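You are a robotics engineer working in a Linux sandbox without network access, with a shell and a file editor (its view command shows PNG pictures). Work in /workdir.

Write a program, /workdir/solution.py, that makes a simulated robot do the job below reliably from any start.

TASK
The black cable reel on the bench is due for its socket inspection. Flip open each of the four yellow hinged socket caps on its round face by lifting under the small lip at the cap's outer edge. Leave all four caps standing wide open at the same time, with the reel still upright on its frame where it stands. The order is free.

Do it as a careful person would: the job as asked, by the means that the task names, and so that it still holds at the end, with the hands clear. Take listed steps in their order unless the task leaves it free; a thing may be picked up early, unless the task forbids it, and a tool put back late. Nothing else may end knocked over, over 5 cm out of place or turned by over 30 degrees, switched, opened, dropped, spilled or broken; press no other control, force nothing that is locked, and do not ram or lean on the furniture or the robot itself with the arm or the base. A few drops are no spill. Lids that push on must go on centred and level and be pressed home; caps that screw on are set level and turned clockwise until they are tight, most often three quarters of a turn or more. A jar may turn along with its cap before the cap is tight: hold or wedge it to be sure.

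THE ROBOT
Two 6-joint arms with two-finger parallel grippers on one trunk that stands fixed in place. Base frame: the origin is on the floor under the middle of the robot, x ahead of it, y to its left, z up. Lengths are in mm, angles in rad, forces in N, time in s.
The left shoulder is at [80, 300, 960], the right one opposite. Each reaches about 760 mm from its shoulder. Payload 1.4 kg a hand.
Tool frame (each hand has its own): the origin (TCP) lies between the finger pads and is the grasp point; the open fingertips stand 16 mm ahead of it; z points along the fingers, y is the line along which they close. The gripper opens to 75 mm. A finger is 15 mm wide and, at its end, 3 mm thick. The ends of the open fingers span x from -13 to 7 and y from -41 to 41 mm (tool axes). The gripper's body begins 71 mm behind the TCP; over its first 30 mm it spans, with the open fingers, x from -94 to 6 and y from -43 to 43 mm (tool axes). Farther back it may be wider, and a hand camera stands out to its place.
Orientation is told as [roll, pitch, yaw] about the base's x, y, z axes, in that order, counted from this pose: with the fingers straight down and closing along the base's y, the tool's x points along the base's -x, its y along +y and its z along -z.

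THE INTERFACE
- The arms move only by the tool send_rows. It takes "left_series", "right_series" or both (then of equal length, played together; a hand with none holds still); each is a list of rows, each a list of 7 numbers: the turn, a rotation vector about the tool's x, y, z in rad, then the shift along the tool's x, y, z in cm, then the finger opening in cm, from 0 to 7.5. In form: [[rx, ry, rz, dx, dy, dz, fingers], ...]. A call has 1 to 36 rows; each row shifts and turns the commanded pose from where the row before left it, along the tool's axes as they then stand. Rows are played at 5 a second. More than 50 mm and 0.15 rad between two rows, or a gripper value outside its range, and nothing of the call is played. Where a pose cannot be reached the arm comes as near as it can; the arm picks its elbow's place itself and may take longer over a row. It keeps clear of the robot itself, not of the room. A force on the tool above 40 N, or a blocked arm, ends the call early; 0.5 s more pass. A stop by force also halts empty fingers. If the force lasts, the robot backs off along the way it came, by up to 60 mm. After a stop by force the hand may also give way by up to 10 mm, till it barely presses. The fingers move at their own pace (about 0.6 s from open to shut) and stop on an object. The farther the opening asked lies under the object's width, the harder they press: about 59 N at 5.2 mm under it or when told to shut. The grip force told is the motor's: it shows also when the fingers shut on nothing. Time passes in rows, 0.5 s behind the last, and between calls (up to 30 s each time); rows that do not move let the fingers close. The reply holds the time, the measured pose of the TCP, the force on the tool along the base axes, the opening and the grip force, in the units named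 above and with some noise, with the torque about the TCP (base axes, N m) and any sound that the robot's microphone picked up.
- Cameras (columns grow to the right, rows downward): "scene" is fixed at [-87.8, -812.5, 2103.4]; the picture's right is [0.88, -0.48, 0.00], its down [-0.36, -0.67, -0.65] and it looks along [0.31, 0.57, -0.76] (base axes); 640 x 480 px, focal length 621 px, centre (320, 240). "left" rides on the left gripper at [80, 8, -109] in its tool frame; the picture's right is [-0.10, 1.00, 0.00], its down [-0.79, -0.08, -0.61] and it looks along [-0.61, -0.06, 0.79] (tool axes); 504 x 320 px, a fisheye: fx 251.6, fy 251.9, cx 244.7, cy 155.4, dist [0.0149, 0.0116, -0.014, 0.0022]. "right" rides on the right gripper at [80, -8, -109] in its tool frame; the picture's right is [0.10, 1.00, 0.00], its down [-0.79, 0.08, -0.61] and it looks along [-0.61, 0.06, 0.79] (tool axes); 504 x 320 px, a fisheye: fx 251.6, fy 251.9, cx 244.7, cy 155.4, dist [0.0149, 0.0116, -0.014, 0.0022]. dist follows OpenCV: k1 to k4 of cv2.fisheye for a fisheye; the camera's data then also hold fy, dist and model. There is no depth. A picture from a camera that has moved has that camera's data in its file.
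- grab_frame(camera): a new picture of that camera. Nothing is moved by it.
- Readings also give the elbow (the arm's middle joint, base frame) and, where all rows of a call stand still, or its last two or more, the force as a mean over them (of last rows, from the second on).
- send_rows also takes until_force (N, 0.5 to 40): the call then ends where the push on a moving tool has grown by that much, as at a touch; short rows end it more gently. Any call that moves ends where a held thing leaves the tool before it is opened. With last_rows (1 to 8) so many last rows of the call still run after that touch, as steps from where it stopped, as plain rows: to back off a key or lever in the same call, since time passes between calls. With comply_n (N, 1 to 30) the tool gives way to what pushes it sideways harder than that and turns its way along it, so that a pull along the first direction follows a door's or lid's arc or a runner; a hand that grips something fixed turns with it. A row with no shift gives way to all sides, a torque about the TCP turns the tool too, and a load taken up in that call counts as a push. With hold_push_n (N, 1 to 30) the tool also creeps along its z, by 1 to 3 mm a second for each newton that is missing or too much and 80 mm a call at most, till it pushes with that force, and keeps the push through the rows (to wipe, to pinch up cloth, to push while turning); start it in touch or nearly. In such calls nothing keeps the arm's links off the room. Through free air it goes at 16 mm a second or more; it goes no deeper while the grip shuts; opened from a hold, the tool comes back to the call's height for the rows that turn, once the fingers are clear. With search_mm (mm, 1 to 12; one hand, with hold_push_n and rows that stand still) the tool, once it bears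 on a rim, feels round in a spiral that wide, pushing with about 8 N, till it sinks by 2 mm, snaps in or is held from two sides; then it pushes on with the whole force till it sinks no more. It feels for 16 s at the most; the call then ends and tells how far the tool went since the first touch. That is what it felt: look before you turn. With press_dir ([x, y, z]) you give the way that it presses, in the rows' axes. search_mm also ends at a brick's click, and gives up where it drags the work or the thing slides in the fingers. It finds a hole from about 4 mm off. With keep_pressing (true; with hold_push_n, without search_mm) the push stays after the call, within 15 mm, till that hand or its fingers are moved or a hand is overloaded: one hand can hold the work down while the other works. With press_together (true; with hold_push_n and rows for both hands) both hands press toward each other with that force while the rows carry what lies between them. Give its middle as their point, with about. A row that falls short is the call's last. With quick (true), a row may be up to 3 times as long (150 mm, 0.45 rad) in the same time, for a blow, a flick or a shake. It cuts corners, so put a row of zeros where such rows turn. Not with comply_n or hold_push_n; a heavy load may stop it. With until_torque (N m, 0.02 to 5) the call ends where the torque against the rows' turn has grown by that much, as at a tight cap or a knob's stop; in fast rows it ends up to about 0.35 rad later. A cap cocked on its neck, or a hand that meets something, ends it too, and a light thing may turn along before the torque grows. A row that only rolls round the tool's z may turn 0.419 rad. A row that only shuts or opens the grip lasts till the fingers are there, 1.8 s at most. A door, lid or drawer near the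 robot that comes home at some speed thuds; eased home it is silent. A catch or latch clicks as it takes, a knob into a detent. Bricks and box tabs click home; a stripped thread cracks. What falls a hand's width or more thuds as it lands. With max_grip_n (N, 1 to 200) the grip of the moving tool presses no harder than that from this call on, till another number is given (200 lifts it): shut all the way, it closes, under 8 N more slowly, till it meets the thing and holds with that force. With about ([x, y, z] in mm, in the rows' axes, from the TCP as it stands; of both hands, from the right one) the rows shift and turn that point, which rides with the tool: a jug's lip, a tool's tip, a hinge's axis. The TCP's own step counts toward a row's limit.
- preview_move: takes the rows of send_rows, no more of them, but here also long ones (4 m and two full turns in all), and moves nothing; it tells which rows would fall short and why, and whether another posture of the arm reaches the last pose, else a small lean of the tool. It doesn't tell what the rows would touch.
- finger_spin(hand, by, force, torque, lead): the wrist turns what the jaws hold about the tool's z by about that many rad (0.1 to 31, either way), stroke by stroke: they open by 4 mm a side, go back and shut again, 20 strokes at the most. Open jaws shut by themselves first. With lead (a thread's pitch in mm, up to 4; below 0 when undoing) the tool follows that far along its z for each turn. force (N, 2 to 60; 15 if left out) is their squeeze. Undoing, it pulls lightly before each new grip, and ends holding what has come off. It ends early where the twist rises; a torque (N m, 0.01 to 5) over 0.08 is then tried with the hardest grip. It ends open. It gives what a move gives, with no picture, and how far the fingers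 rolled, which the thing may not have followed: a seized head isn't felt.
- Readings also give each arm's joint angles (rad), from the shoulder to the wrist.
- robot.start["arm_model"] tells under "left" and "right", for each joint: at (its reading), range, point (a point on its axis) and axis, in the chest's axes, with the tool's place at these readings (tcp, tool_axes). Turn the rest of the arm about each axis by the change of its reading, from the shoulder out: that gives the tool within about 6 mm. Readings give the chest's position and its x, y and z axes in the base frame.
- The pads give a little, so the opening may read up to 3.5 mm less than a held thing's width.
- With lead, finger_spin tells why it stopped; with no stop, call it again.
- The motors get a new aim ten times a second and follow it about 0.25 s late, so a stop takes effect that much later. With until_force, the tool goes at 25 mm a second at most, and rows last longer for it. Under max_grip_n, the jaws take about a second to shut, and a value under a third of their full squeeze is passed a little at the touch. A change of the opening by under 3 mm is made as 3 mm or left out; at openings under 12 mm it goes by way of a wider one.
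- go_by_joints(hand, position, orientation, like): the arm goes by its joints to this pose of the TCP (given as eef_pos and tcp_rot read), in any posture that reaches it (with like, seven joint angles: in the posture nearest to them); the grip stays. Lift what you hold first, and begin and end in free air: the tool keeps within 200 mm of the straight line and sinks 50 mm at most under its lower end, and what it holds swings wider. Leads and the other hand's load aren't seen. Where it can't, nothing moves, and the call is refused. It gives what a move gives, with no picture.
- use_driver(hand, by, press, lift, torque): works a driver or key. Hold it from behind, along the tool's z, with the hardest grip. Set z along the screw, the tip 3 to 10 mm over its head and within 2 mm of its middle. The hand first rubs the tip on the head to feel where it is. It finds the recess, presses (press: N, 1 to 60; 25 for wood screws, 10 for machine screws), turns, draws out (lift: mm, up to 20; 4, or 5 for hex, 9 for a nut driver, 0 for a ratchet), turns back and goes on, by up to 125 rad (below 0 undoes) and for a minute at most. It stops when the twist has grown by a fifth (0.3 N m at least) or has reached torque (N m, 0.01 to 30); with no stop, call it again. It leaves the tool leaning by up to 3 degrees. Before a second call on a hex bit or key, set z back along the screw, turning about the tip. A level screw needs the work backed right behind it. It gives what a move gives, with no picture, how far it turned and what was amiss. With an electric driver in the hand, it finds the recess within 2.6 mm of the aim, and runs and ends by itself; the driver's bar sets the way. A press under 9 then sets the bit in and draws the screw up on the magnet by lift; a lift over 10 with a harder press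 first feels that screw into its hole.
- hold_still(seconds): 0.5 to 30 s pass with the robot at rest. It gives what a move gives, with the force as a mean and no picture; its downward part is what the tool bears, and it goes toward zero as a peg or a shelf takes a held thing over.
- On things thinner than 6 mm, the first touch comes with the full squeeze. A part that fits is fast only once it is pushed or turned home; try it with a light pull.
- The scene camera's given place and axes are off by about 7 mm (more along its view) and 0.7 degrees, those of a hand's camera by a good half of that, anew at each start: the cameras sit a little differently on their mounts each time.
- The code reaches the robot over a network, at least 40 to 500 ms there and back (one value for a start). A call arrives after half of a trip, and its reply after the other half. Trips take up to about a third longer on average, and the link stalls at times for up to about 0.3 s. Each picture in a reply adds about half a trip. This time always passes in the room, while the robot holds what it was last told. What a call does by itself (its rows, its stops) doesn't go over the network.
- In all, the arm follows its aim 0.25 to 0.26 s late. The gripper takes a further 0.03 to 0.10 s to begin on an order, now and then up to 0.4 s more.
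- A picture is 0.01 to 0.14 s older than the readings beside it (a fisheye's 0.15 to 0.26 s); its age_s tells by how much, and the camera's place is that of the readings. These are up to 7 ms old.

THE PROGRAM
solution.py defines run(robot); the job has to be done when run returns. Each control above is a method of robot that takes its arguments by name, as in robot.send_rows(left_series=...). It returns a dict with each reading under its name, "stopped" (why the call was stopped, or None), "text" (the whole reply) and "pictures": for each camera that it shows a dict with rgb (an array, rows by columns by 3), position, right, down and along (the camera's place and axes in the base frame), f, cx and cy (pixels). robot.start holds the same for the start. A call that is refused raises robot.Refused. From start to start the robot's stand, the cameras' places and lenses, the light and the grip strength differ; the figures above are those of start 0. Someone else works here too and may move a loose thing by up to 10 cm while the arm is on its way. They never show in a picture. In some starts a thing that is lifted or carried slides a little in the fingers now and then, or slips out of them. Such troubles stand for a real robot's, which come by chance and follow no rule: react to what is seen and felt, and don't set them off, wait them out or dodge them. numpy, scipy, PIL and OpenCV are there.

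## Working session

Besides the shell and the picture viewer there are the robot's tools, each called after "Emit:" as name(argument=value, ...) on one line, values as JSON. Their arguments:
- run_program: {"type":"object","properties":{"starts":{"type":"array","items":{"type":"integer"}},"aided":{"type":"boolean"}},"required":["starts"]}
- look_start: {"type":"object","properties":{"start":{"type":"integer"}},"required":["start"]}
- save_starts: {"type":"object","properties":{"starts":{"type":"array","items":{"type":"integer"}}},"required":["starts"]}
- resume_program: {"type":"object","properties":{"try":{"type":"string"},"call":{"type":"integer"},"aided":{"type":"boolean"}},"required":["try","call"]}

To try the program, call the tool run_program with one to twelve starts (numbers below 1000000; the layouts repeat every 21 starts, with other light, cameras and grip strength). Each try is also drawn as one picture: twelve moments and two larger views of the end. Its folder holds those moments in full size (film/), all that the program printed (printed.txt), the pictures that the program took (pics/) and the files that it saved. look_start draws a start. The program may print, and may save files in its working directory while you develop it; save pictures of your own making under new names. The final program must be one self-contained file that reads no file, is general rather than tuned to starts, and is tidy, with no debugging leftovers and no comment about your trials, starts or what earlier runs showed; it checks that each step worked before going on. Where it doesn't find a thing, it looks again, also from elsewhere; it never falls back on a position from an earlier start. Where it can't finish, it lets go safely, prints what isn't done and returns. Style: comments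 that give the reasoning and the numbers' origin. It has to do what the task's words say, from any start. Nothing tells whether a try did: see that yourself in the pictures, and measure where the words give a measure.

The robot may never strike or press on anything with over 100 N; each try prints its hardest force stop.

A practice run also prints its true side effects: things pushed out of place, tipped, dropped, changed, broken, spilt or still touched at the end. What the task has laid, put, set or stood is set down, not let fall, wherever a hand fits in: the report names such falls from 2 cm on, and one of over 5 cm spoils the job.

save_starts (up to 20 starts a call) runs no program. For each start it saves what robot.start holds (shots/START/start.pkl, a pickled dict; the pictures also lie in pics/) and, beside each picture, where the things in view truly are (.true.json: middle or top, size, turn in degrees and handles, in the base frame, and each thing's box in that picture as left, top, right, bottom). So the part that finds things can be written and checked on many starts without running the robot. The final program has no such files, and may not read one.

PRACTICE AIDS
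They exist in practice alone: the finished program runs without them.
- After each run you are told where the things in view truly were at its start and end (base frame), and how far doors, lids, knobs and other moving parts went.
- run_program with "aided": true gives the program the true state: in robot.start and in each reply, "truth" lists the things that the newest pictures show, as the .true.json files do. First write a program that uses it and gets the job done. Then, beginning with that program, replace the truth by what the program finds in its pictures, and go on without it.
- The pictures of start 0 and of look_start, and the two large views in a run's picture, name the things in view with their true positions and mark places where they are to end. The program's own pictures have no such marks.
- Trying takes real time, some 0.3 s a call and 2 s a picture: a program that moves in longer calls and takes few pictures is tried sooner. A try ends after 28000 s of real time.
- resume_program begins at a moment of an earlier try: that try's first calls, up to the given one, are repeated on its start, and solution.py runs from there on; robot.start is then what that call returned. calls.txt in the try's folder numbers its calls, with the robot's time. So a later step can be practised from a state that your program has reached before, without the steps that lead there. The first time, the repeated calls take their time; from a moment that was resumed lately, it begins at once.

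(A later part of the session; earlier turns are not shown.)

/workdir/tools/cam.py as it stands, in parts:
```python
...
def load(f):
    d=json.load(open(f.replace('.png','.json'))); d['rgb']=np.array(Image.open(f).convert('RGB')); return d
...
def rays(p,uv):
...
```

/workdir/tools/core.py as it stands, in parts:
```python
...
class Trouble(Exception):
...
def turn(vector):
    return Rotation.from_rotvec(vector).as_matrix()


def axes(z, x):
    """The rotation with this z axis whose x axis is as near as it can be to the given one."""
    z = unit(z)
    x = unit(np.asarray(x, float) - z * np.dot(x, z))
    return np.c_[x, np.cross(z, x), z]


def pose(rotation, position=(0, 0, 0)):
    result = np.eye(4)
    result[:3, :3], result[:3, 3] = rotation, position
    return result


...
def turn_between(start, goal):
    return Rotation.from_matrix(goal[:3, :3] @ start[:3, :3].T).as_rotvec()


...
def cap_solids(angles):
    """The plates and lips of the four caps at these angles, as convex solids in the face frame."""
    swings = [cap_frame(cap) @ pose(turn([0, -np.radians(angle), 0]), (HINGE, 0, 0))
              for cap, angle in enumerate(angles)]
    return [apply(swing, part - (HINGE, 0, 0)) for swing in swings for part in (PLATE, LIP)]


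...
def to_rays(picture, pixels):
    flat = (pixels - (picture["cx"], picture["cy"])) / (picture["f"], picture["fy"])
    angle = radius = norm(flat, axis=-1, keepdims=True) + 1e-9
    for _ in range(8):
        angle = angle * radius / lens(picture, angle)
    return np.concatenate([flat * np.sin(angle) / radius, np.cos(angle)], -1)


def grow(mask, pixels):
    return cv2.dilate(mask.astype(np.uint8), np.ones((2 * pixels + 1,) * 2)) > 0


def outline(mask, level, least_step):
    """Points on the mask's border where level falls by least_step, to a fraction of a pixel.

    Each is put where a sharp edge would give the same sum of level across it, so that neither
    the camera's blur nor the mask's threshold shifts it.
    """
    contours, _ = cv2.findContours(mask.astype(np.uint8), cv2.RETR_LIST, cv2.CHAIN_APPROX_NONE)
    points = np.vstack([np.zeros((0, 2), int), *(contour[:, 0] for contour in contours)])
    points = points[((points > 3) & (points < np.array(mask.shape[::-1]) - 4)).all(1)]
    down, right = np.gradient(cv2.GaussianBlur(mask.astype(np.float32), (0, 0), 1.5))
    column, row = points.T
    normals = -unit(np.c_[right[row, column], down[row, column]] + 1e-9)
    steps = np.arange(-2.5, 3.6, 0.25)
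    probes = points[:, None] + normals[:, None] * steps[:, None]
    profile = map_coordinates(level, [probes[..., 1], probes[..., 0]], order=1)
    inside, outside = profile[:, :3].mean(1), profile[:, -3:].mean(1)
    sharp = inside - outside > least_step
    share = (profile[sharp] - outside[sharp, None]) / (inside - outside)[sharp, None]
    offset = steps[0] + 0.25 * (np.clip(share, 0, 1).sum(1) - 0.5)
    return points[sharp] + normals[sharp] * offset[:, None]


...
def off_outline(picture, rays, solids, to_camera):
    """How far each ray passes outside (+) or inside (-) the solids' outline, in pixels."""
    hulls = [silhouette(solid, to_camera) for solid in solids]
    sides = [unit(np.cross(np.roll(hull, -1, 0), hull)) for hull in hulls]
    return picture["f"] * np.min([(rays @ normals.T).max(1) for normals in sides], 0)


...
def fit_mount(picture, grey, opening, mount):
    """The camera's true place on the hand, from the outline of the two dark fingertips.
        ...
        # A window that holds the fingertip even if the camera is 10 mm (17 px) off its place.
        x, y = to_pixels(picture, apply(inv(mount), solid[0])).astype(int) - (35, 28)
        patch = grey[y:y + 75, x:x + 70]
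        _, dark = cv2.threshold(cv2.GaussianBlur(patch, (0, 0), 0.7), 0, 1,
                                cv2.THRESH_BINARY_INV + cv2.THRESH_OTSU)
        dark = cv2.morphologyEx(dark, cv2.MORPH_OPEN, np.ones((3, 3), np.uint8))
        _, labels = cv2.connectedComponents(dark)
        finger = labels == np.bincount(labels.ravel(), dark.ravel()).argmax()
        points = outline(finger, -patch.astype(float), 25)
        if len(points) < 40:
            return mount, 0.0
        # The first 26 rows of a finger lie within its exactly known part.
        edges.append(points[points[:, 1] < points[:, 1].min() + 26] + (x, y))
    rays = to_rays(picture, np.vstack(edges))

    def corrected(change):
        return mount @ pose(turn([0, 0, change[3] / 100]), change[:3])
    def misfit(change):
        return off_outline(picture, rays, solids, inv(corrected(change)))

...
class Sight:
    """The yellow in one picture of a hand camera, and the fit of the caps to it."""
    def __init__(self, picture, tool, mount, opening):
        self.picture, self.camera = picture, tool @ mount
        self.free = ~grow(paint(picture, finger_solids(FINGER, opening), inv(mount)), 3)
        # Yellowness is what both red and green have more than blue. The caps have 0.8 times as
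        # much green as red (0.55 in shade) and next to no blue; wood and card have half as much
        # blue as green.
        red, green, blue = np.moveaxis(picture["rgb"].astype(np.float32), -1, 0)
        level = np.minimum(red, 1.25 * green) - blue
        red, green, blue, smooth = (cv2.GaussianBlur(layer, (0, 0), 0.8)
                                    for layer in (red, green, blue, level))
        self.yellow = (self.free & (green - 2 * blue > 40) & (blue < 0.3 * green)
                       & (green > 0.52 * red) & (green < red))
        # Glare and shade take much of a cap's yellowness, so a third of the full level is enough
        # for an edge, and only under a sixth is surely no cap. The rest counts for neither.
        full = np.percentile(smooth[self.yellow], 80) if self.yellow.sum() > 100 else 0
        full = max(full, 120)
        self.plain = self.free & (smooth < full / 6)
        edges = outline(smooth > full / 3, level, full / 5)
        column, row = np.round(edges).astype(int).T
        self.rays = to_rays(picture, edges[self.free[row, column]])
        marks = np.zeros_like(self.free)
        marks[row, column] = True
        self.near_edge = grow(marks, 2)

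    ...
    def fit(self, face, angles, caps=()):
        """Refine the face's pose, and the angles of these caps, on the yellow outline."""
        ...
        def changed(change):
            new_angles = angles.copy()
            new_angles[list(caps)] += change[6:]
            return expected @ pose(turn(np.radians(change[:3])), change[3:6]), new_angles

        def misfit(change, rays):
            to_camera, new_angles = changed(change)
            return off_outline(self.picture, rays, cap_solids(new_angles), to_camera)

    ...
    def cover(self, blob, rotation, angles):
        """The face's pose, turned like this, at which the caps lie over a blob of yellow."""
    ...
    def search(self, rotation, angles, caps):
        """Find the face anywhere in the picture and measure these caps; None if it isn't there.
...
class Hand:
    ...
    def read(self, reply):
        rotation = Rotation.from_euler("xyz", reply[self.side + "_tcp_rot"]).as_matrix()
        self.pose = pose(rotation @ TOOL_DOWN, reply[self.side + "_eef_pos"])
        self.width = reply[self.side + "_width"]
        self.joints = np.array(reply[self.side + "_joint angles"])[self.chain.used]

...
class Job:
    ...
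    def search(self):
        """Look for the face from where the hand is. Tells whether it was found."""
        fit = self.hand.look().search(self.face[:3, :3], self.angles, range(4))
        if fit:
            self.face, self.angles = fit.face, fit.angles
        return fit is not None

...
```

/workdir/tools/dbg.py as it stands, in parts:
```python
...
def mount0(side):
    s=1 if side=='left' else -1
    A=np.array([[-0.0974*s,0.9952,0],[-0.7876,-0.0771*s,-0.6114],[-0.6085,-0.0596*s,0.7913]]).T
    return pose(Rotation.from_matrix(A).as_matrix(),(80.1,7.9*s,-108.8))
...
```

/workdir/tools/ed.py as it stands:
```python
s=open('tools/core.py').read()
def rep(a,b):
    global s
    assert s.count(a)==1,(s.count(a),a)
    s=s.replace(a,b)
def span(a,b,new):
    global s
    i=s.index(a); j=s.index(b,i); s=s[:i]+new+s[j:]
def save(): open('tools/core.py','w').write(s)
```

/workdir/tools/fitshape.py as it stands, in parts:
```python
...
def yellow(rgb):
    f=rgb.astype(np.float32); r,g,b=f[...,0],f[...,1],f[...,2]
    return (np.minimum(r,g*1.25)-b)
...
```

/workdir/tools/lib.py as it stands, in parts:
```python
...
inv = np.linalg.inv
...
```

View /workdir/view/a.png

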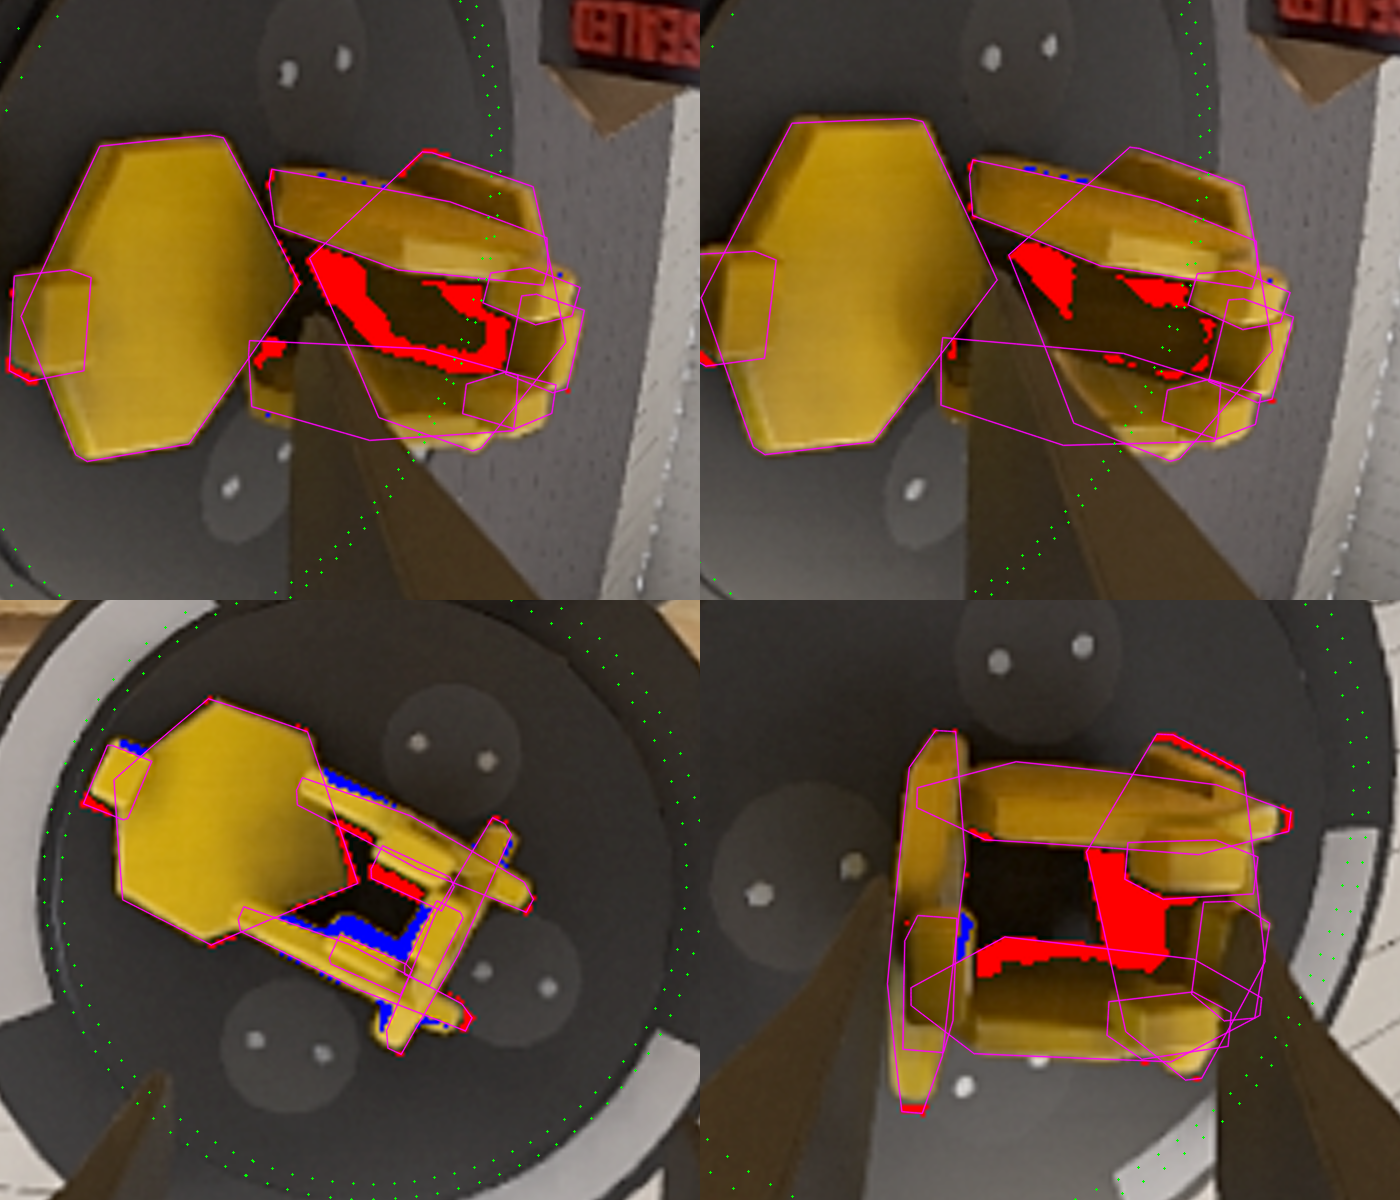

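```bash
cd /workdir && python3 - <<'EOF'
import sys; sys.path.insert(0,'tools')
from ed import *
rep('''    """Points on the mask's border where level falls by least_step, to a fraction of a pixel.

    Each is put where''','''    """Points on the mask's border where level falls by least_step, and their outward normals.

    Each is put, to a fraction of a pixel, where''')
rep('''where a sharp edge would give the same sum of level across it, so that neither
    the camera's blur nor the mask's threshold shifts it.''','''where a sharp edge would give the same sum of level
    across it, so that neither the camera's blur nor the mask's threshold shifts it.''')
rep('return points[sharp] + normals[sharp] * offset[:, None]','return points[sharp] + normals[sharp] * offset[:, None], normals[sharp]')
rep('points = outline(finger,','points, _ = outline(finger,')
span('        self.plain = self.free','        marks = np.zeros_like','''        self.plain = self.free & (smooth < np.minimum(full / 6, 8 + 0.35 * red))
        edges, normals = outline(smooth > full / 3, level, full / 5)
        # An edge between the lit and the shaded part of a cap has nothing plain beyond it.
        true = map_coordinates(self.plain, (edges + 3 * normals).T[::-1], order=0)
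        edges, normals = edges[true], normals[true]
        self.rays = to_rays(picture, edges + np.multiply.outer((0, -1.5, 1.5), normals))
        column, row = np.round(edges).astype(int).T
''')
span('        def misfit(change, rays):','        to_camera, new_angles = changed(change)\n        return self.judge','''        def distance(change, rays):
            to_camera, new_angles = changed(change)
            return off_outline(self.picture, rays, cap_solids(new_angles), to_camera)

        def cost(change, rays, gate):
            on, within, beyond = rays
            if gate > 3:
                # From afar, an edge might be drawn to the wrong side of a cap seen edge-on. So
                # it is only asked that what is just within it be covered, and what is beyond not.
                off = np.r_[np.maximum(distance(change, within), 0),
                            np.minimum(distance(change, beyond), 0)]
            else:
                off = distance(change, on)
            # Cauchy's loss, so that edges of glare or of other things have little say.
            loss = gate / 4 * np.sqrt(np.log1p((4 * off / gate) ** 2))
            return np.r_[np.sign(off) * loss, ties * change]

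        change = np.zeros(len(ties))
        for gate in (24, 8, 3, 2):
            near = self.rays[:, np.abs(distance(change, self.rays[0])) < gate]
            change = least_squares(cost, change, args=(near, gate),
                                   max_nfev=25, xtol=1e-3, ftol=1e-4).x
''')
save()
EOF
cat > tools/bench.py <<'EOF'
import sys,re,glob,ast,pickle,os; sys.path.insert(0,'tools')
from core import *
import core
from cam import load
from dbg import mount0
np.set_printoptions(precision=1,suppress=True,linewidth=200)
def items(d):
    fs=[f for f in sorted(glob.glob(d+'/pics/*.png')) if '/000_' not in f]
    L=open(d+'/log.txt').read().split('\n'); nm=sum('mount' in l for l in L); M={}; light={}
    for f in fs[:nm]:
        p=load(f); side=f.split('_')[-1][:-4]; light[side]=np.maximum(light.get(side,0),cv2.cvtColor(p['rgb'],cv2.COLOR_RGB2GRAY)); M[side]=fit_mount(p,light[side],75,mount0(side))[0]
    w=75; seen=set(); cap=None
    for i,l in enumerate(L):
        if '===' in l: w=75 if 'lean 35' in l or 'lean 40' in l else 50; cap=int(re.search(r'cap (\d)',l)[1])
        m=re.search(r'pic(\d+).*TRUE (\[.*\])',l)
        if not m or m[1] in seen: continue
        seen.add(m[1]); n=int(m[1]); T=ast.literal_eval(m[2]); f=fs[n-1]; side=f.split('_')[-1][:-4]
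        if None in T[:5]: continue
        front='SEARCH' in l and not (i+1<len(L) and f'pic{n} ' in L[i+1])
        p=load(f); tool=pose(axes(p['along'],p['right']),p['position'])@inv(mount0(side))
        yield dict(run=d,n=n,p=p,tool=tool,mount=M[side],w=75 if front else w,a=np.array(T[:4],float),drum=T[4],front=front,side=side,cap=cap,centre=T[5])
def sight(it): return Sight(it['p'],it['tool'],it['mount'],it['w'])
def rot0(it): return axes([-1,0,0],[0,-.264,.965])@turn([0,0,np.radians(it['drum'])])
def blob(S):
    _,lab=cv2.connectedComponents(grow(S.yellow,7).astype(np.uint8)); return S.yellow&(lab==np.bincount(lab.ravel(),S.yellow.ravel()).argmax())
EOF
cat > tools/t5.py <<'EOF'
from bench import *
out=[]
for d in sys.argv[1:]:
    for it in items(d):
        if not it['front'] and it['n']%2: continue
        S=sight(it); f=S.fit(S.cover(blob(S),rot0(it),it['a']),it['a']); f=S.fit(f.face,it['a']); it['face']=f.face; it['q']=(f.mismatch,f.outlined); out.append(it)
        if it['front']: print(d[-10:],it['n'],it['side'][0],it['a'],f.face[:3,3],np.degrees(turn_between(pose(rot0(it)),f.face)),f'{f.mismatch:.3f}/{f.outlined:.2f}')
q=np.array([i['q'] for i in out if not i['front']]); print(len(q),np.percentile(q[:,0],[50,90,99,100])*100,np.percentile(q[:,1],[50,10,1,0])*100)
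pickle.dump(out,open('/tmp/items.pkl','wb'))
EOF
time python3 tools/t5.py runs/010_start0 runs/010_start1 runs/010_start2
```

```text
010_start0 3 l [ 0.1  0.  -0.  -0. ] [ 561.4   69.8 1044.7] [-0.   1.3 -1.1] 0.024/0.65
010_start0 4 l [ 0.1  0.  -0.  -0. ] [ 568.3   78.1 1043.3] [ 0.5  2.  -1.2] 0.011/1.00
010_start0 13 l [ 0.1  0.  95.  -0. ] [ 568.2   78.1 1043.3] [-0.4  2.6 -1.1] 0.018/0.91
010_start0 21 l [95.   0.  94.8 -0. ] [ 568.5   77.7 1043.9] [-0.2  2.2 -1.5] 0.029/0.84
010_start0 32 l [95.  94.6 94.4 -0. ] [ 558.7   80.2 1042.3] [-1.9  5.3  2.3] 0.036/0.93
010_start0 41 r [95.  94.7 94.2 -0. ] [ 575.9   97.2 1045.7] [10.8  9.8  0.2] 0.073/0.87
010_start0 49 r [95.  94.8 88.5 63.6] [ 562.6   95.2 1050.4] [11.1  0.6 -0.7] 0.064/0.86
010_start0 50 l [95.  94.8 88.5 63.6] [ 576.3   77.7 1040.5] [ 2.5 -0.4 -0.7] 0.066/0.75
010_start0 51 l [95.  94.8 88.5 63.6] [ 564.3   90.7 1046.2] [10.7 -0.3 -1.8] 0.070/0.83
010_start0 58 l [95.  94.8 91.9 63.6] [ 562.4   91.1 1045.7] [10.3 -0.6 -1.9] 0.090/0.75
010_start0 59 l [95.  94.8 91.9 63.6] [ 574.3   78.5 1041.5] [ 2.8 -1.  -1. ] 0.048/0.78
010_start0 60 l [95.  94.8 91.9 63.6] [ 562.8   90.9 1045.3] [ 9.9 -0.5 -2. ] 0.097/0.77
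010_start0 61 l [95.  94.8 91.9 63.6] [ 574.2   80.  1040.6] [ 2.5 -1.  -1.1] 0.056/0.76
010_start0 62 l [95.  94.8 91.9 63.6] [ 563.7   90.3 1046.7] [10.4 -0.7 -2.1] 0.090/0.79
010_start0 63 l [95.  94.8 91.9 63.6] [ 575.5   79.4 1039.9] [ 2.  -0.8 -0.9] 0.069/0.77
010_start0 64 l [95.  94.8 91.9 63.6] [ 565.9   92.2 1046.4] [10.1 -1.6  1.3] 0.087/0.83
010_start0 65 l [95.  94.8 91.9 63.6] [ 573.4   80.3 1041.1] [ 2.3 -0.7 -1. ] 0.063/0.76
010_start1 4 l [ 0.1  0.  -0.  -0. ] [ 668.1   79.6 1046.8] [-1.   1.   0.2] 0.003/1.00
010_start1 12 l [ 0.1  0.  95.  -0. ] [ 668.7   79.7 1046.4] [-1.9 -2.2 -0.4] 0.008/0.98
010_start1 20 l [95.   0.  94.7 -0. ] [ 667.6   79.  1046.9] [-1.7  1.4 -0. ] 0.021/0.86
010_start1 28 l [95.  95.  94.5 -0. ] [ 660.1   81.  1048.2] [-0.6 -3.6  1.5] 0.040/0.93
010_start1 38 l [95.  95.  94.3  0. ] [ 671.4   92.8 1049.5] [11.3 -2.7  2.1] 0.024/0.99
010_start1 49 l [95.  95.  92.5 61.3] [ 671.1   92.9 1049. ] [ 9.2 -1.1  1.8] 0.029/0.95
010_start1 51 l [95.  95.  92.5 61.3] [ 667.2   92.1 1049.1] [ 9.2 -2.3 -1.2] 0.075/0.78
010_start1 53 l [95.  95.  92.5 61.3] [ 673.4   93.4 1045.5] [9.5 2.7 2.8] 0.031/0.93
010_start1 58 r [95.  95.  92.5 61.3] [ 670.9   85.7 1041.2] [ 6.4  4.5 -2. ] 0.162/0.67
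010_start1 60 l [95.  95.  92.5 61.3] [ 668.1   90.6 1047.8] [10.5 -1.3 -1.7] 0.041/0.90
010_start2 3 l [ 0.1  0.  -0.  -0. ] [ 611.4   66.8 1022.2] [-1.9  4.6 -0.3] 0.067/0.63
010_start2 4 l [ 0.1  0.  -0.  -0. ] [ 625.3   83.4 1022.9] [ 1.2  4.  -0.4] 0.014/0.98
010_start2 12 l [ 0.1  0.  95.  -0. ] [ 624.4   84.  1024.3] [ 0.7  0.9 -0.9] 0.019/0.92
010_start2 20 l [95.   0.  94.7 -0. ] [ 624.3   84.6 1025.1] [ 1.2  0.7 -1.7] 0.032/0.84
010_start2 29 l [95.  90.8 94.5 -0. ] [ 619.4   84.3 1024.5] [-0.7 -0.2 -2.4] 0.074/0.78
010_start2 31 r [95.  90.8 94.5 -0. ] [ 606.2   84.2 1060.7] [ 3.  -1.5 -3.2] 0.043/0.93
010_start2 42 r [95.  91.  88.9 54.2] [ 604.4   91.1 1061.8] [10.6 -1.  -2.4] 0.037/0.91
010_start2 44 l [95.  91.  88.9 54.2] [ 616.7   92.2 1025.8] [ 7.1  1.7 -0.3] 0.058/0.79
010_start2 45 l [95.  91.  88.9 54.2] [ 621.6   92.9 1024.6] [ 7.1 -0.6 -2.8] 0.056/0.84
010_start2 54 l [95.  91.  88.9 54.2] [ 618.8   92.4 1026.4] [7.9 1.  0.9] 0.017/0.95
010_start2 61 l [95.  91.  91.1 54.2] [ 620.1   92.8 1026.9] [5.5 0.3 1.4] 0.024/0.94
010_start2 63 l [95.  91.  91.1 54.2] [ 624.3   87.5 1021.6] [4.8 2.4 1. ] 0.050/0.80
010_start2 65 l [95.  91.  91.1 54.2] [ 620.3   88.5 1026.7] [ 4.5  0.7 -2.8] 0.061/0.84
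010_start2 66 l [95.  91.  91.1 54.2] [ 619.8   72.  1023.7] [ 1.3 -0.3 -1.2] 0.008/0.95
010_start2 67 l [95.  91.  91.1 54.2] [ 622.3   88.1 1024.7] [ 4.7  0.7 -3.8] 0.043/0.88
010_start2 75 l [95.  91.  91.1 61.1] [ 617.3   91.3 1026.1] [ 3.6  0.  -1.2] 0.111/0.66
010_start2 76 l [95.  91.  91.1 61.1] [ 611.4   70.9 1021.8] [ 1.   0.4 -1.3] 0.009/0.96
010_start2 77 l [95.  91.  91.1 61.1] [ 620.8   87.4 1021.6] [ 4.2  8.3 -1.3] 0.051/0.87
010_start2 78 l [95.  91.  91.1 61.1] [ 620.    70.8 1023.1] [ 1.5  0.2 -1. ] 0.013/0.95
010_start2 79 l [95.  91.  91.1 61.1] [ 622.1   87.5 1022.5] [ 4.5  8.7 -1.3] 0.046/0.89
010_start2 80 l [95.  91.  91.1 61.1] [ 617.5   72.4 1021.7] [ 1.5  0.3 -0.9] 0.007/0.94
010_start2 81 l [95.  91.  91.1 61.1] [ 621.2   85.  1027.7] [ 4.8 -3.5 -4.5] 0.071/0.79
75 [ 1.7  8.5 27.  29.4] [86.1 67.7 32.5 31.1]
real	1m14.227s
user	1m10.679s
sys	0m0.988s
```

```bash
cd /workdir && ls && ls tools && wc -l tools/core.py && sed -n 1,420p tools/core.py
```

```text
pics
runs
shots
solution.py
start0
tools
view
bench.py
cam.py
core.py
dbg.py
e1.py
e2.py
e3.py
e4.py
e5.py
ed.py
exp_head.py
finger.py
fitfinger.py
fitfinger2.py
fitshape.py
fric.py
fric2.py
kin.py
lg.sh
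lib.py
mont.py
ov.py
overlay.py
plan_test.py
reach.py
reach2.py
reach3.py
reach4.py
rect.py
shim.py
summ.py
t1.py
t2.py
t3.py
t4.py
t5.py
xh.py
799 tools/core.py
"""Flip open the four yellow socket caps of the cable reel.

One open finger is the tool. Its tip is set down on the reel's face just outside a cap's lip,
slid under the lip and led round the hinge until the cap stands at its stop. Nothing is gripped.

The gap under a lip is 5 mm, less than the arm's readings can be trusted for. So the hand is
steered by its own camera: a model of the four caps is fitted to the yellow outline in each
picture, which gives the face's pose and the caps' angles relative to the fingers.

Lengths are in mm. Angles of caps and of the hand against a cap are in degrees, others in rad.
Poses are 4 x 4 matrices.
"""
from collections import Counter
from itertools import product
from typing import NamedTuple

import cv2
import numpy as np
from numpy.linalg import inv, norm
from scipy.ndimage import map_coordinates
from scipy.optimize import least_squares
from scipy.spatial.transform import Rotation


class Trouble(Exception):
    """A step did not work; the text says what was seen or felt."""


# ---------------------------------------------------------------------------- geometry

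def unit(vectors):
    vectors = np.asarray(vectors, float)
    return vectors / norm(vectors, axis=-1, keepdims=True)


def turn(vector):
    return Rotation.from_rotvec(vector).as_matrix()


def axes(z, x):
    """The rotation with this z axis whose x axis is as near as it can be to the given one."""
    z = unit(z)
    x = unit(np.asarray(x, float) - z * np.dot(x, z))
    return np.c_[x, np.cross(z, x), z]


def pose(rotation, position=(0, 0, 0)):
    result = np.eye(4)
    result[:3, :3], result[:3, 3] = rotation, position
    return result


def apply(transform, points):
    return np.asarray(points, float) @ transform[:3, :3].T + transform[:3, 3]


def turn_between(start, goal):
    return Rotation.from_matrix(goal[:3, :3] @ start[:3, :3].T).as_rotvec()


def between(start, goal, step):
    """Poses on the straight way to the goal, at most step and 0.1 rad apart."""
    shift, spin = goal[:3, 3] - start[:3, 3], turn_between(start, goal)
    count = int(np.ceil(max(1, norm(shift) / step, norm(spin) / 0.1)))
    return [pose(turn(spin * share) @ start[:3, :3], start[:3, 3] + shift * share)
            for share in np.arange(1, count + 1) / count]


# ---------------------------------------------------------------------------- shapes

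# The reel's sizes, as measured on it. The face frame has its origin in the middle of the four
# hinges and z out of the face. A cap's frame is that turned by quarters, so that its axes are
# (out, across, up): out from the middle to the lip, across along the hinge, up off the face.
HINGE = 20.0             # from the middle of the face to each hinge
HUB = -3.5               # height of the surface that the caps lie on
WIDE_OPEN = 95.0         # where a cap meets its stop; it is shut at 0
AXLE_HEIGHT = 152.0      # middle of the face above the feet of the frame, so above the bench
PLATE = np.array([(out, side * across, up)
                  for out, across in ((6.2, 0), (34.4, 30.3), (60.7, 28.2), (74.8, 0))
                  for side in ((1, -1) if across else (1,)) for up in (-0.4, 3.0)])
LIP = np.array(list(product((67.6, 78.8), (-8, 8), (2.6, 8.3))))
# The space that the caps can sweep, with 15 mm to spare: only they are yellow within it.
SURROUND = np.array([(radius * np.cos(angle), radius * np.sin(angle), up)
                     for radius, up in ((95, 0), (55, 65))
                     for angle in np.arange(12) * np.pi / 6])

# The hand's sizes in the tool frame, from its description and its camera's view of it. A finger
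# is given with y counted from its inner face: the last 24 mm exactly, the rest generously.
FULL_OPENING = 75.0
FINGERTIP = np.array([(5, 0, 16), (5, 2.2, 16), (6, 0, 15), (6, 2.4, 15), (-5.3, 0, 16),
                      (-5.3, 2.2, 16), (6, 0, -8), (6, 6.5, -8), (-12.5, 0, 8.4), (-26, 0, -8),
                      (-26, 6, -8)])
FINGER = np.vstack([FINGERTIP, list(product((7, -65), (0, 26), (-55,)))])
# Outermost corners of the camera, the gripper's body and the wrist.
WRIST = (-44, 0, -240)
BULK = np.array([*((x, y, z) for x, z in ((103, -115), (85, -137)) for y in (-26, 26)),
                 *product((6, -94), (-43, 43), (-71, -101)),
                 *np.add(WRIST, list(product((-30, 30), (-30, 30), (0,))))])


def cap_frame(cap):
    return pose(turn([0, 0, cap * np.pi / 2]))


def cap_solids(angles):
    """The plates and lips of the four caps at these angles, as convex solids in the face frame."""
    swings = [cap_frame(cap) @ pose(turn([0, -np.radians(angle), 0]), (HINGE, 0, 0))
              for cap, angle in enumerate(angles)]
    return [apply(swing, part - (HINGE, 0, 0)) for swing in swings for part in (PLATE, LIP)]


def at_stops(angles):
    """Measured angles, put on the stop where they are nearer to it than they can be measured."""
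    return np.where(angles < 7, 0, np.where(angles > WIDE_OPEN - 7, WIDE_OPEN, angles))


def finger_solids(shape, opening):
    return [(shape + (0, opening / 2, 0)) * (1, side, 1) for side in (1, -1)]


# ---------------------------------------------------------------------------- pictures

def lens(picture, angle):
    """OpenCV's fisheye model: distance from the picture's centre, in focal lengths."""
    return angle * (1 + sum(k * angle ** (2 * i + 2) for i, k in enumerate(picture["dist"])))


def to_pixels(picture, points):
    radius = np.hypot(points[..., 0], points[..., 1]) + 1e-9
    scale = lens(picture, np.arctan2(radius, points[..., 2])) / radius
    flat = points[..., :2] * scale[..., None]
    return flat * (picture["f"], picture["fy"]) + (picture["cx"], picture["cy"])


def to_rays(picture, pixels):
    flat = (pixels - (picture["cx"], picture["cy"])) / (picture["f"], picture["fy"])
    angle = radius = norm(flat, axis=-1, keepdims=True) + 1e-9
    for _ in range(8):
        angle = angle * radius / lens(picture, angle)
    return np.concatenate([flat * np.sin(angle) / radius, np.cos(angle)], -1)


def grow(mask, pixels):
    return cv2.dilate(mask.astype(np.uint8), np.ones((2 * pixels + 1,) * 2)) > 0


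def outline(mask, level, least_step):
    """Points on the mask's border where level falls by least_step, and their outward normals.

    Each is put, to a fraction of a pixel, where a sharp edge would give the same sum of level
    across it, so that neither the camera's blur nor the mask's threshold shifts it.
    """
    contours, _ = cv2.findContours(mask.astype(np.uint8), cv2.RETR_LIST, cv2.CHAIN_APPROX_NONE)
    points = np.vstack([np.zeros((0, 2), int), *(contour[:, 0] for contour in contours)])
    points = points[((points > 3) & (points < np.array(mask.shape[::-1]) - 4)).all(1)]
    down, right = np.gradient(cv2.GaussianBlur(mask.astype(np.float32), (0, 0), 1.5))
    column, row = points.T
    normals = -unit(np.c_[right[row, column], down[row, column]] + 1e-9)
    steps = np.arange(-2.5, 3.6, 0.25)
    probes = points[:, None] + normals[:, None] * steps[:, None]
    profile = map_coordinates(level, [probes[..., 1], probes[..., 0]], order=1)
    inside, outside = profile[:, :3].mean(1), profile[:, -3:].mean(1)
    sharp = inside - outside > least_step
    share = (profile[sharp] - outside[sharp, None]) / (inside - outside)[sharp, None]
    offset = steps[0] + 0.25 * (np.clip(share, 0, 1).sum(1) - 0.5)
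    return points[sharp] + normals[sharp] * offset[:, None], normals[sharp]


def silhouette(solid, to_camera):
    """The corners that bound a convex solid in the camera's view, in order."""
    corners = apply(to_camera, solid)
    flat = corners[:, :2] / np.maximum(corners[:, 2:], 1)
    return corners[cv2.convexHull(flat.astype(np.float32), returnPoints=False)[:, 0]]


def off_outline(picture, rays, solids, to_camera):
    """How far each ray passes outside (+) or inside (-) the solids' outline, in pixels."""
    hulls = [silhouette(solid, to_camera) for solid in solids]
    sides = [unit(np.cross(np.roll(hull, -1, 0), hull)) for hull in hulls]
    return picture["f"] * np.min([(rays @ normals.T).max(1) for normals in sides], 0)


def paint(picture, solids, to_camera):
    """The mask that the solids cover. Edges go in thirds, as the fisheye bends them."""
    canvas = np.zeros(picture["rgb"].shape[:2], np.uint8)
    for solid in solids:
        hull = silhouette(solid, to_camera)
        border = np.linspace(hull, np.roll(hull, -1, 0), 3, endpoint=False, axis=1)
        pixels = to_pixels(picture, border.reshape(-1, 3))
        cv2.fillPoly(canvas, [np.round(pixels * 16).astype(np.int32)], 1, shift=4)
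    return canvas > 0


def fit_mount(picture, grey, opening, mount):
    """The camera's true place on the hand, from the outline of the two dark fingertips.

    Gives the corrected mount and the share of the outline that it explains. Two fingertips fix
    the shift and the roll; a tilt of the camera shows as a shift and is taken as one, which is
    right for all that is near the fingertips.
    """
    solids = finger_solids(FINGERTIP, opening)
    edges = []
    for solid in solids:
        # A window that holds the fingertip even if the camera is 10 mm (17 px) off its place.
        x, y = to_pixels(picture, apply(inv(mount), solid[0])).astype(int) - (35, 28)
        patch = grey[y:y + 75, x:x + 70]
        _, dark = cv2.threshold(cv2.GaussianBlur(patch, (0, 0), 0.7), 0, 1,
                                cv2.THRESH_BINARY_INV + cv2.THRESH_OTSU)
        dark = cv2.morphologyEx(dark, cv2.MORPH_OPEN, np.ones((3, 3), np.uint8))
        _, labels = cv2.connectedComponents(dark)
        finger = labels == np.bincount(labels.ravel(), dark.ravel()).argmax()
        points, _ = outline(finger, -patch.astype(float), 25)
        if len(points) < 40:
            return mount, 0.0
        # The first 26 rows of a finger lie within its exactly known part.
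        edges.append(points[points[:, 1] < points[:, 1].min() + 26] + (x, y))
    rays = to_rays(picture, np.vstack(edges))

    def corrected(change):
        return mount @ pose(turn([0, 0, change[3] / 100]), change[:3])

    def misfit(change):
        return off_outline(picture, rays, solids, inv(corrected(change)))

    change = np.zeros(4)
    for scale in (20, 3, 0.5):
        change = least_squares(misfit, change, loss="cauchy", f_scale=scale).x
    return corrected(change), np.mean(np.abs(misfit(change)) < 0.6)


class Fit(NamedTuple):
    """A pose of the face and angles of the caps, and how well a picture bears them out."""
    face: np.ndarray
    angles: np.ndarray
    mismatch: float      # share of the caps' area that the picture contradicts
    outlined: float      # share of their outline that the picture shows

    def good(self):
        # Shade and glare cost a few hundredths of the area and up to a fifth of the outline.
        # A face that is 5 mm off contradicts over a tenth of the area.
        return self.mismatch < 0.1 and self.outlined > 0.65


class Sight:
    """The yellow in one picture of a hand camera, and the fit of the caps to it."""

    def __init__(self, picture, tool, mount, opening):
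        self.picture, self.camera = picture, tool @ mount
        self.free = ~grow(paint(picture, finger_solids(FINGER, opening), inv(mount)), 3)
        # Yellowness is what both red and green have more than blue. The caps have 0.8 times as
        # much green as red (0.55 in shade) and next to no blue; wood and card have half as much
        # blue as green.
        red, green, blue = np.moveaxis(picture["rgb"].astype(np.float32), -1, 0)
        level = np.minimum(red, 1.25 * green) - blue
        red, green, blue, smooth = (cv2.GaussianBlur(layer, (0, 0), 0.8)
                                    for layer in (red, green, blue, level))
        self.yellow = (self.free & (green - 2 * blue > 40) & (blue < 0.3 * green)
                       & (green > 0.52 * red) & (green < red))
        # Glare and shade take much of a cap's yellowness, so a third of the full level is enough
        # for an edge, and only under a sixth is surely no cap. The rest counts for neither.
        full = np.percentile(smooth[self.yellow], 80) if self.yellow.sum() > 100 else 0
        full = max(full, 120)
        self.plain = self.free & (smooth < np.minimum(full / 6, 8 + 0.35 * red))
        edges, normals = outline(smooth > full / 3, level, full / 5)
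        # An edge between the lit and the shaded part of a cap has nothing plain beyond it.
        true = map_coordinates(self.plain, (edges + 3 * normals).T[::-1], order=0)
        edges, normals = edges[true], normals[true]
        self.rays = to_rays(picture, edges + np.multiply.outer((0, -1.5, 1.5), normals))
        column, row = np.round(edges).astype(int).T
        marks = np.zeros_like(self.free)
        marks[row, column] = True
        self.near_edge = grow(marks, 2)

    def mismatch(self, face, angles):
        """The share of the caps' area in which model and picture contradict each other."""
        to_camera = inv(self.camera) @ face
        caps = paint(self.picture, cap_solids(angles), to_camera) & self.free
        yellow = paint(self.picture, [SURROUND], to_camera) & self.yellow
        return (np.sum(caps & self.plain) + np.sum(yellow & ~caps)) / (np.sum(caps | yellow) + 1)

    def judge(self, face, angles):
        caps = paint(self.picture, cap_solids(angles), inv(self.camera) @ face)
        border = caps & grow(~caps, 1) & self.free
        # The whole outline is over 200 px long; a small rest of it in view proves nothing.
        outlined = np.sum(border & self.near_edge) / max(border.sum(), 200)
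        return Fit(face, angles, self.mismatch(face, angles), outlined)

    def scan(self, face, angles, caps):
        """The angles with each of these caps set to the best of its whole range."""
        for cap in caps:
            trials = np.tile(angles, (20, 1))
            trials[:, cap] = np.linspace(0, WIDE_OPEN, 20)
            angles = min(trials, key=lambda trial: self.mismatch(face, trial))
        return angles

    def fit(self, face, angles, caps=()):
        """Refine the face's pose, and the angles of these caps, on the yellow outline."""
        expected = inv(self.camera) @ face
        # Open caps alone hardly fix the pose, so it is tied to the expected one: a degree of
        # turn or 5 mm of shift costs as much as one edge point that is a pixel off.
        ties = np.r_[[1.0] * 3, [0.2] * 3, [0.05] * len(caps)]

        def changed(change):
            new_angles = angles.copy()
            new_angles[list(caps)] += change[6:]
            return expected @ pose(turn(np.radians(change[:3])), change[3:6]), new_angles

        def distance(change, rays):
            to_camera, new_angles = changed(change)
            return off_outline(self.picture, rays, cap_solids(new_angles), to_camera)

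        def cost(change, rays, gate):
            on, within, beyond = rays
            if gate > 3:
                # From afar, an edge might be drawn to the wrong side of a cap seen edge-on. So
                # it is only asked that what is just within it be covered, and what is beyond not.
                off = np.r_[np.maximum(distance(change, within), 0),
                            np.minimum(distance(change, beyond), 0)]
            else:
                off = distance(change, on)
            # Cauchy's loss, so that edges of glare or of other things have little say.
            loss = gate / 4 * np.sqrt(np.log1p((4 * off / gate) ** 2))
            return np.r_[np.sign(off) * loss, ties * change]

        change = np.zeros(len(ties))
        for gate in (24, 8, 3, 2):
            near = self.rays[:, np.abs(distance(change, self.rays[0])) < gate]
            change = least_squares(cost, change, args=(near, gate),
                                   max_nfev=25, xtol=1e-3, ftol=1e-4).x
        to_camera, new_angles = changed(change)
        return self.judge(self.camera @ to_camera, new_angles)

    def spot(self, mask):
        """The direction of a mask's middle, and the mask's spread about it."""
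        rays = to_rays(self.picture, np.argwhere(mask)[:, ::-1])
        return unit(rays.mean(0)), norm(rays.std(0))

    def cover(self, blob, rotation, angles):
        """The face's pose, turned like this, at which the caps lie over a blob of yellow."""
        direction, spread = self.spot(blob)
        to_camera = pose(self.camera[:3, :3].T @ rotation, 300 * direction)
        for _ in range(3):
            drawn = paint(self.picture, cap_solids(angles), to_camera) & self.free
            if drawn.sum() > 100:
                drawn_direction, drawn_spread = self.spot(drawn)
                to_camera[:3, 3] += norm(to_camera[:3, 3]) * (direction - drawn_direction)
                to_camera[:3, 3] *= drawn_spread / spread
        return self.camera @ to_camera

    def search(self, rotation, angles, caps):
        """Find the face anywhere in the picture and measure these caps; None if it isn't there.

        Rotation and angles are first guesses. The three largest blobs of yellow are tried, each
        with three turns of the drum: the face repeats every 90 degrees and the fit finds 20.
        """
        _, labels = cv2.connectedComponents(grow(self.yellow, 7).astype(np.uint8))
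        areas = np.bincount(labels.ravel(), self.yellow.ravel())
        for label in [label for label in np.argsort(-areas)[:3] if areas[label] > 300]:
            fits = []
            for spin in np.radians([0, -30, 30]):
                face = self.cover(self.yellow & (labels == label),
                                  rotation @ turn([0, 0, spin]), angles)
                face = self.fit(face, angles).face
                fit = self.fit(face, self.scan(face, angles, caps), caps)
                fits.append(self.fit(fit.face, at_stops(fit.angles)))
            if any(fit.good() for fit in fits):
                return min(filter(Fit.good, fits), key=lambda fit: fit.mismatch - fit.outlined)
        return None


# ---------------------------------------------------------------------------- arms

# The tool's axes at roll = pitch = yaw = 0.
TOOL_DOWN = np.diag([-1.0, 1.0, -1.0])
# Friction stops each joint about this far short of its command (rad, from the shoulder out).
JOINT_LAG = np.array([4, 10, 9, 7, 5, 4]) / 1000


class Chain:
    """Kinematics of one arm, from the robot's own arm model."""

    def __init__(self, start, side):
        model = start["arm_model"][side]
        chest = pose(np.transpose(start["chest axes"]), start["chest position"])
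        limits = np.array(model["range"], float)
        self.used = limits[:, 1] > limits[:, 0]      # one of the seven listed joints is fixed
        self.low, self.high = limits[self.used].T
        self.zero = np.array(model["at"], float)[self.used]
        self.points = apply(chest, model["point"])[self.used]
        self.axes = unit(np.array(model["axis"])[self.used] @ chest[:3, :3].T)
        tool_x, _, tool_z = model["tool_axes"]
        self.tool = chest @ pose(axes(tool_z, tool_x), model["tcp"])

    def forward(self, joints):
        """The tool's pose and the Jacobian, in which 200 mm count like 1 rad."""
        so_far, points, directions = np.eye(4), [], []
        rotations = turn(self.axes * (joints - self.zero)[:, None])
        for point, axis, rotation in zip(self.points, self.axes, rotations):
            points.append(apply(so_far, point))
            directions.append(so_far[:3, :3] @ axis)
            so_far = so_far @ pose(rotation, point - rotation @ point)
        tool = so_far @ self.tool
        return tool, np.c_[np.cross(directions, tool[:3, 3] - points) / 200, directions].T

    def inverse(self, goal, joints):
        """The joint angles near the given ones that reach the goal, or None."""
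        for _ in range(30):
            tool, jacobian = self.forward(joints)
            error = np.r_[(goal[:3, 3] - tool[:3, 3]) / 200, turn_between(tool, goal)]
            if norm(error) < 2e-4:
                return joints
            step = np.linalg.solve(jacobian.T @ jacobian + 1e-3 * np.eye(6), jacobian.T @ error)
            joints = np.clip(joints + step * min(1, 0.4 / np.abs(step).max()), self.low, self.high)
        return None

    def room(self, goals, joints):
        """How many rad the arm has to spare over these poses; -1 if one is out of reach.

        The Jacobian's least singular value counts too: it goes to zero as the elbow straightens,
        and at 0.2 the arm can still stretch by 35 mm.
```

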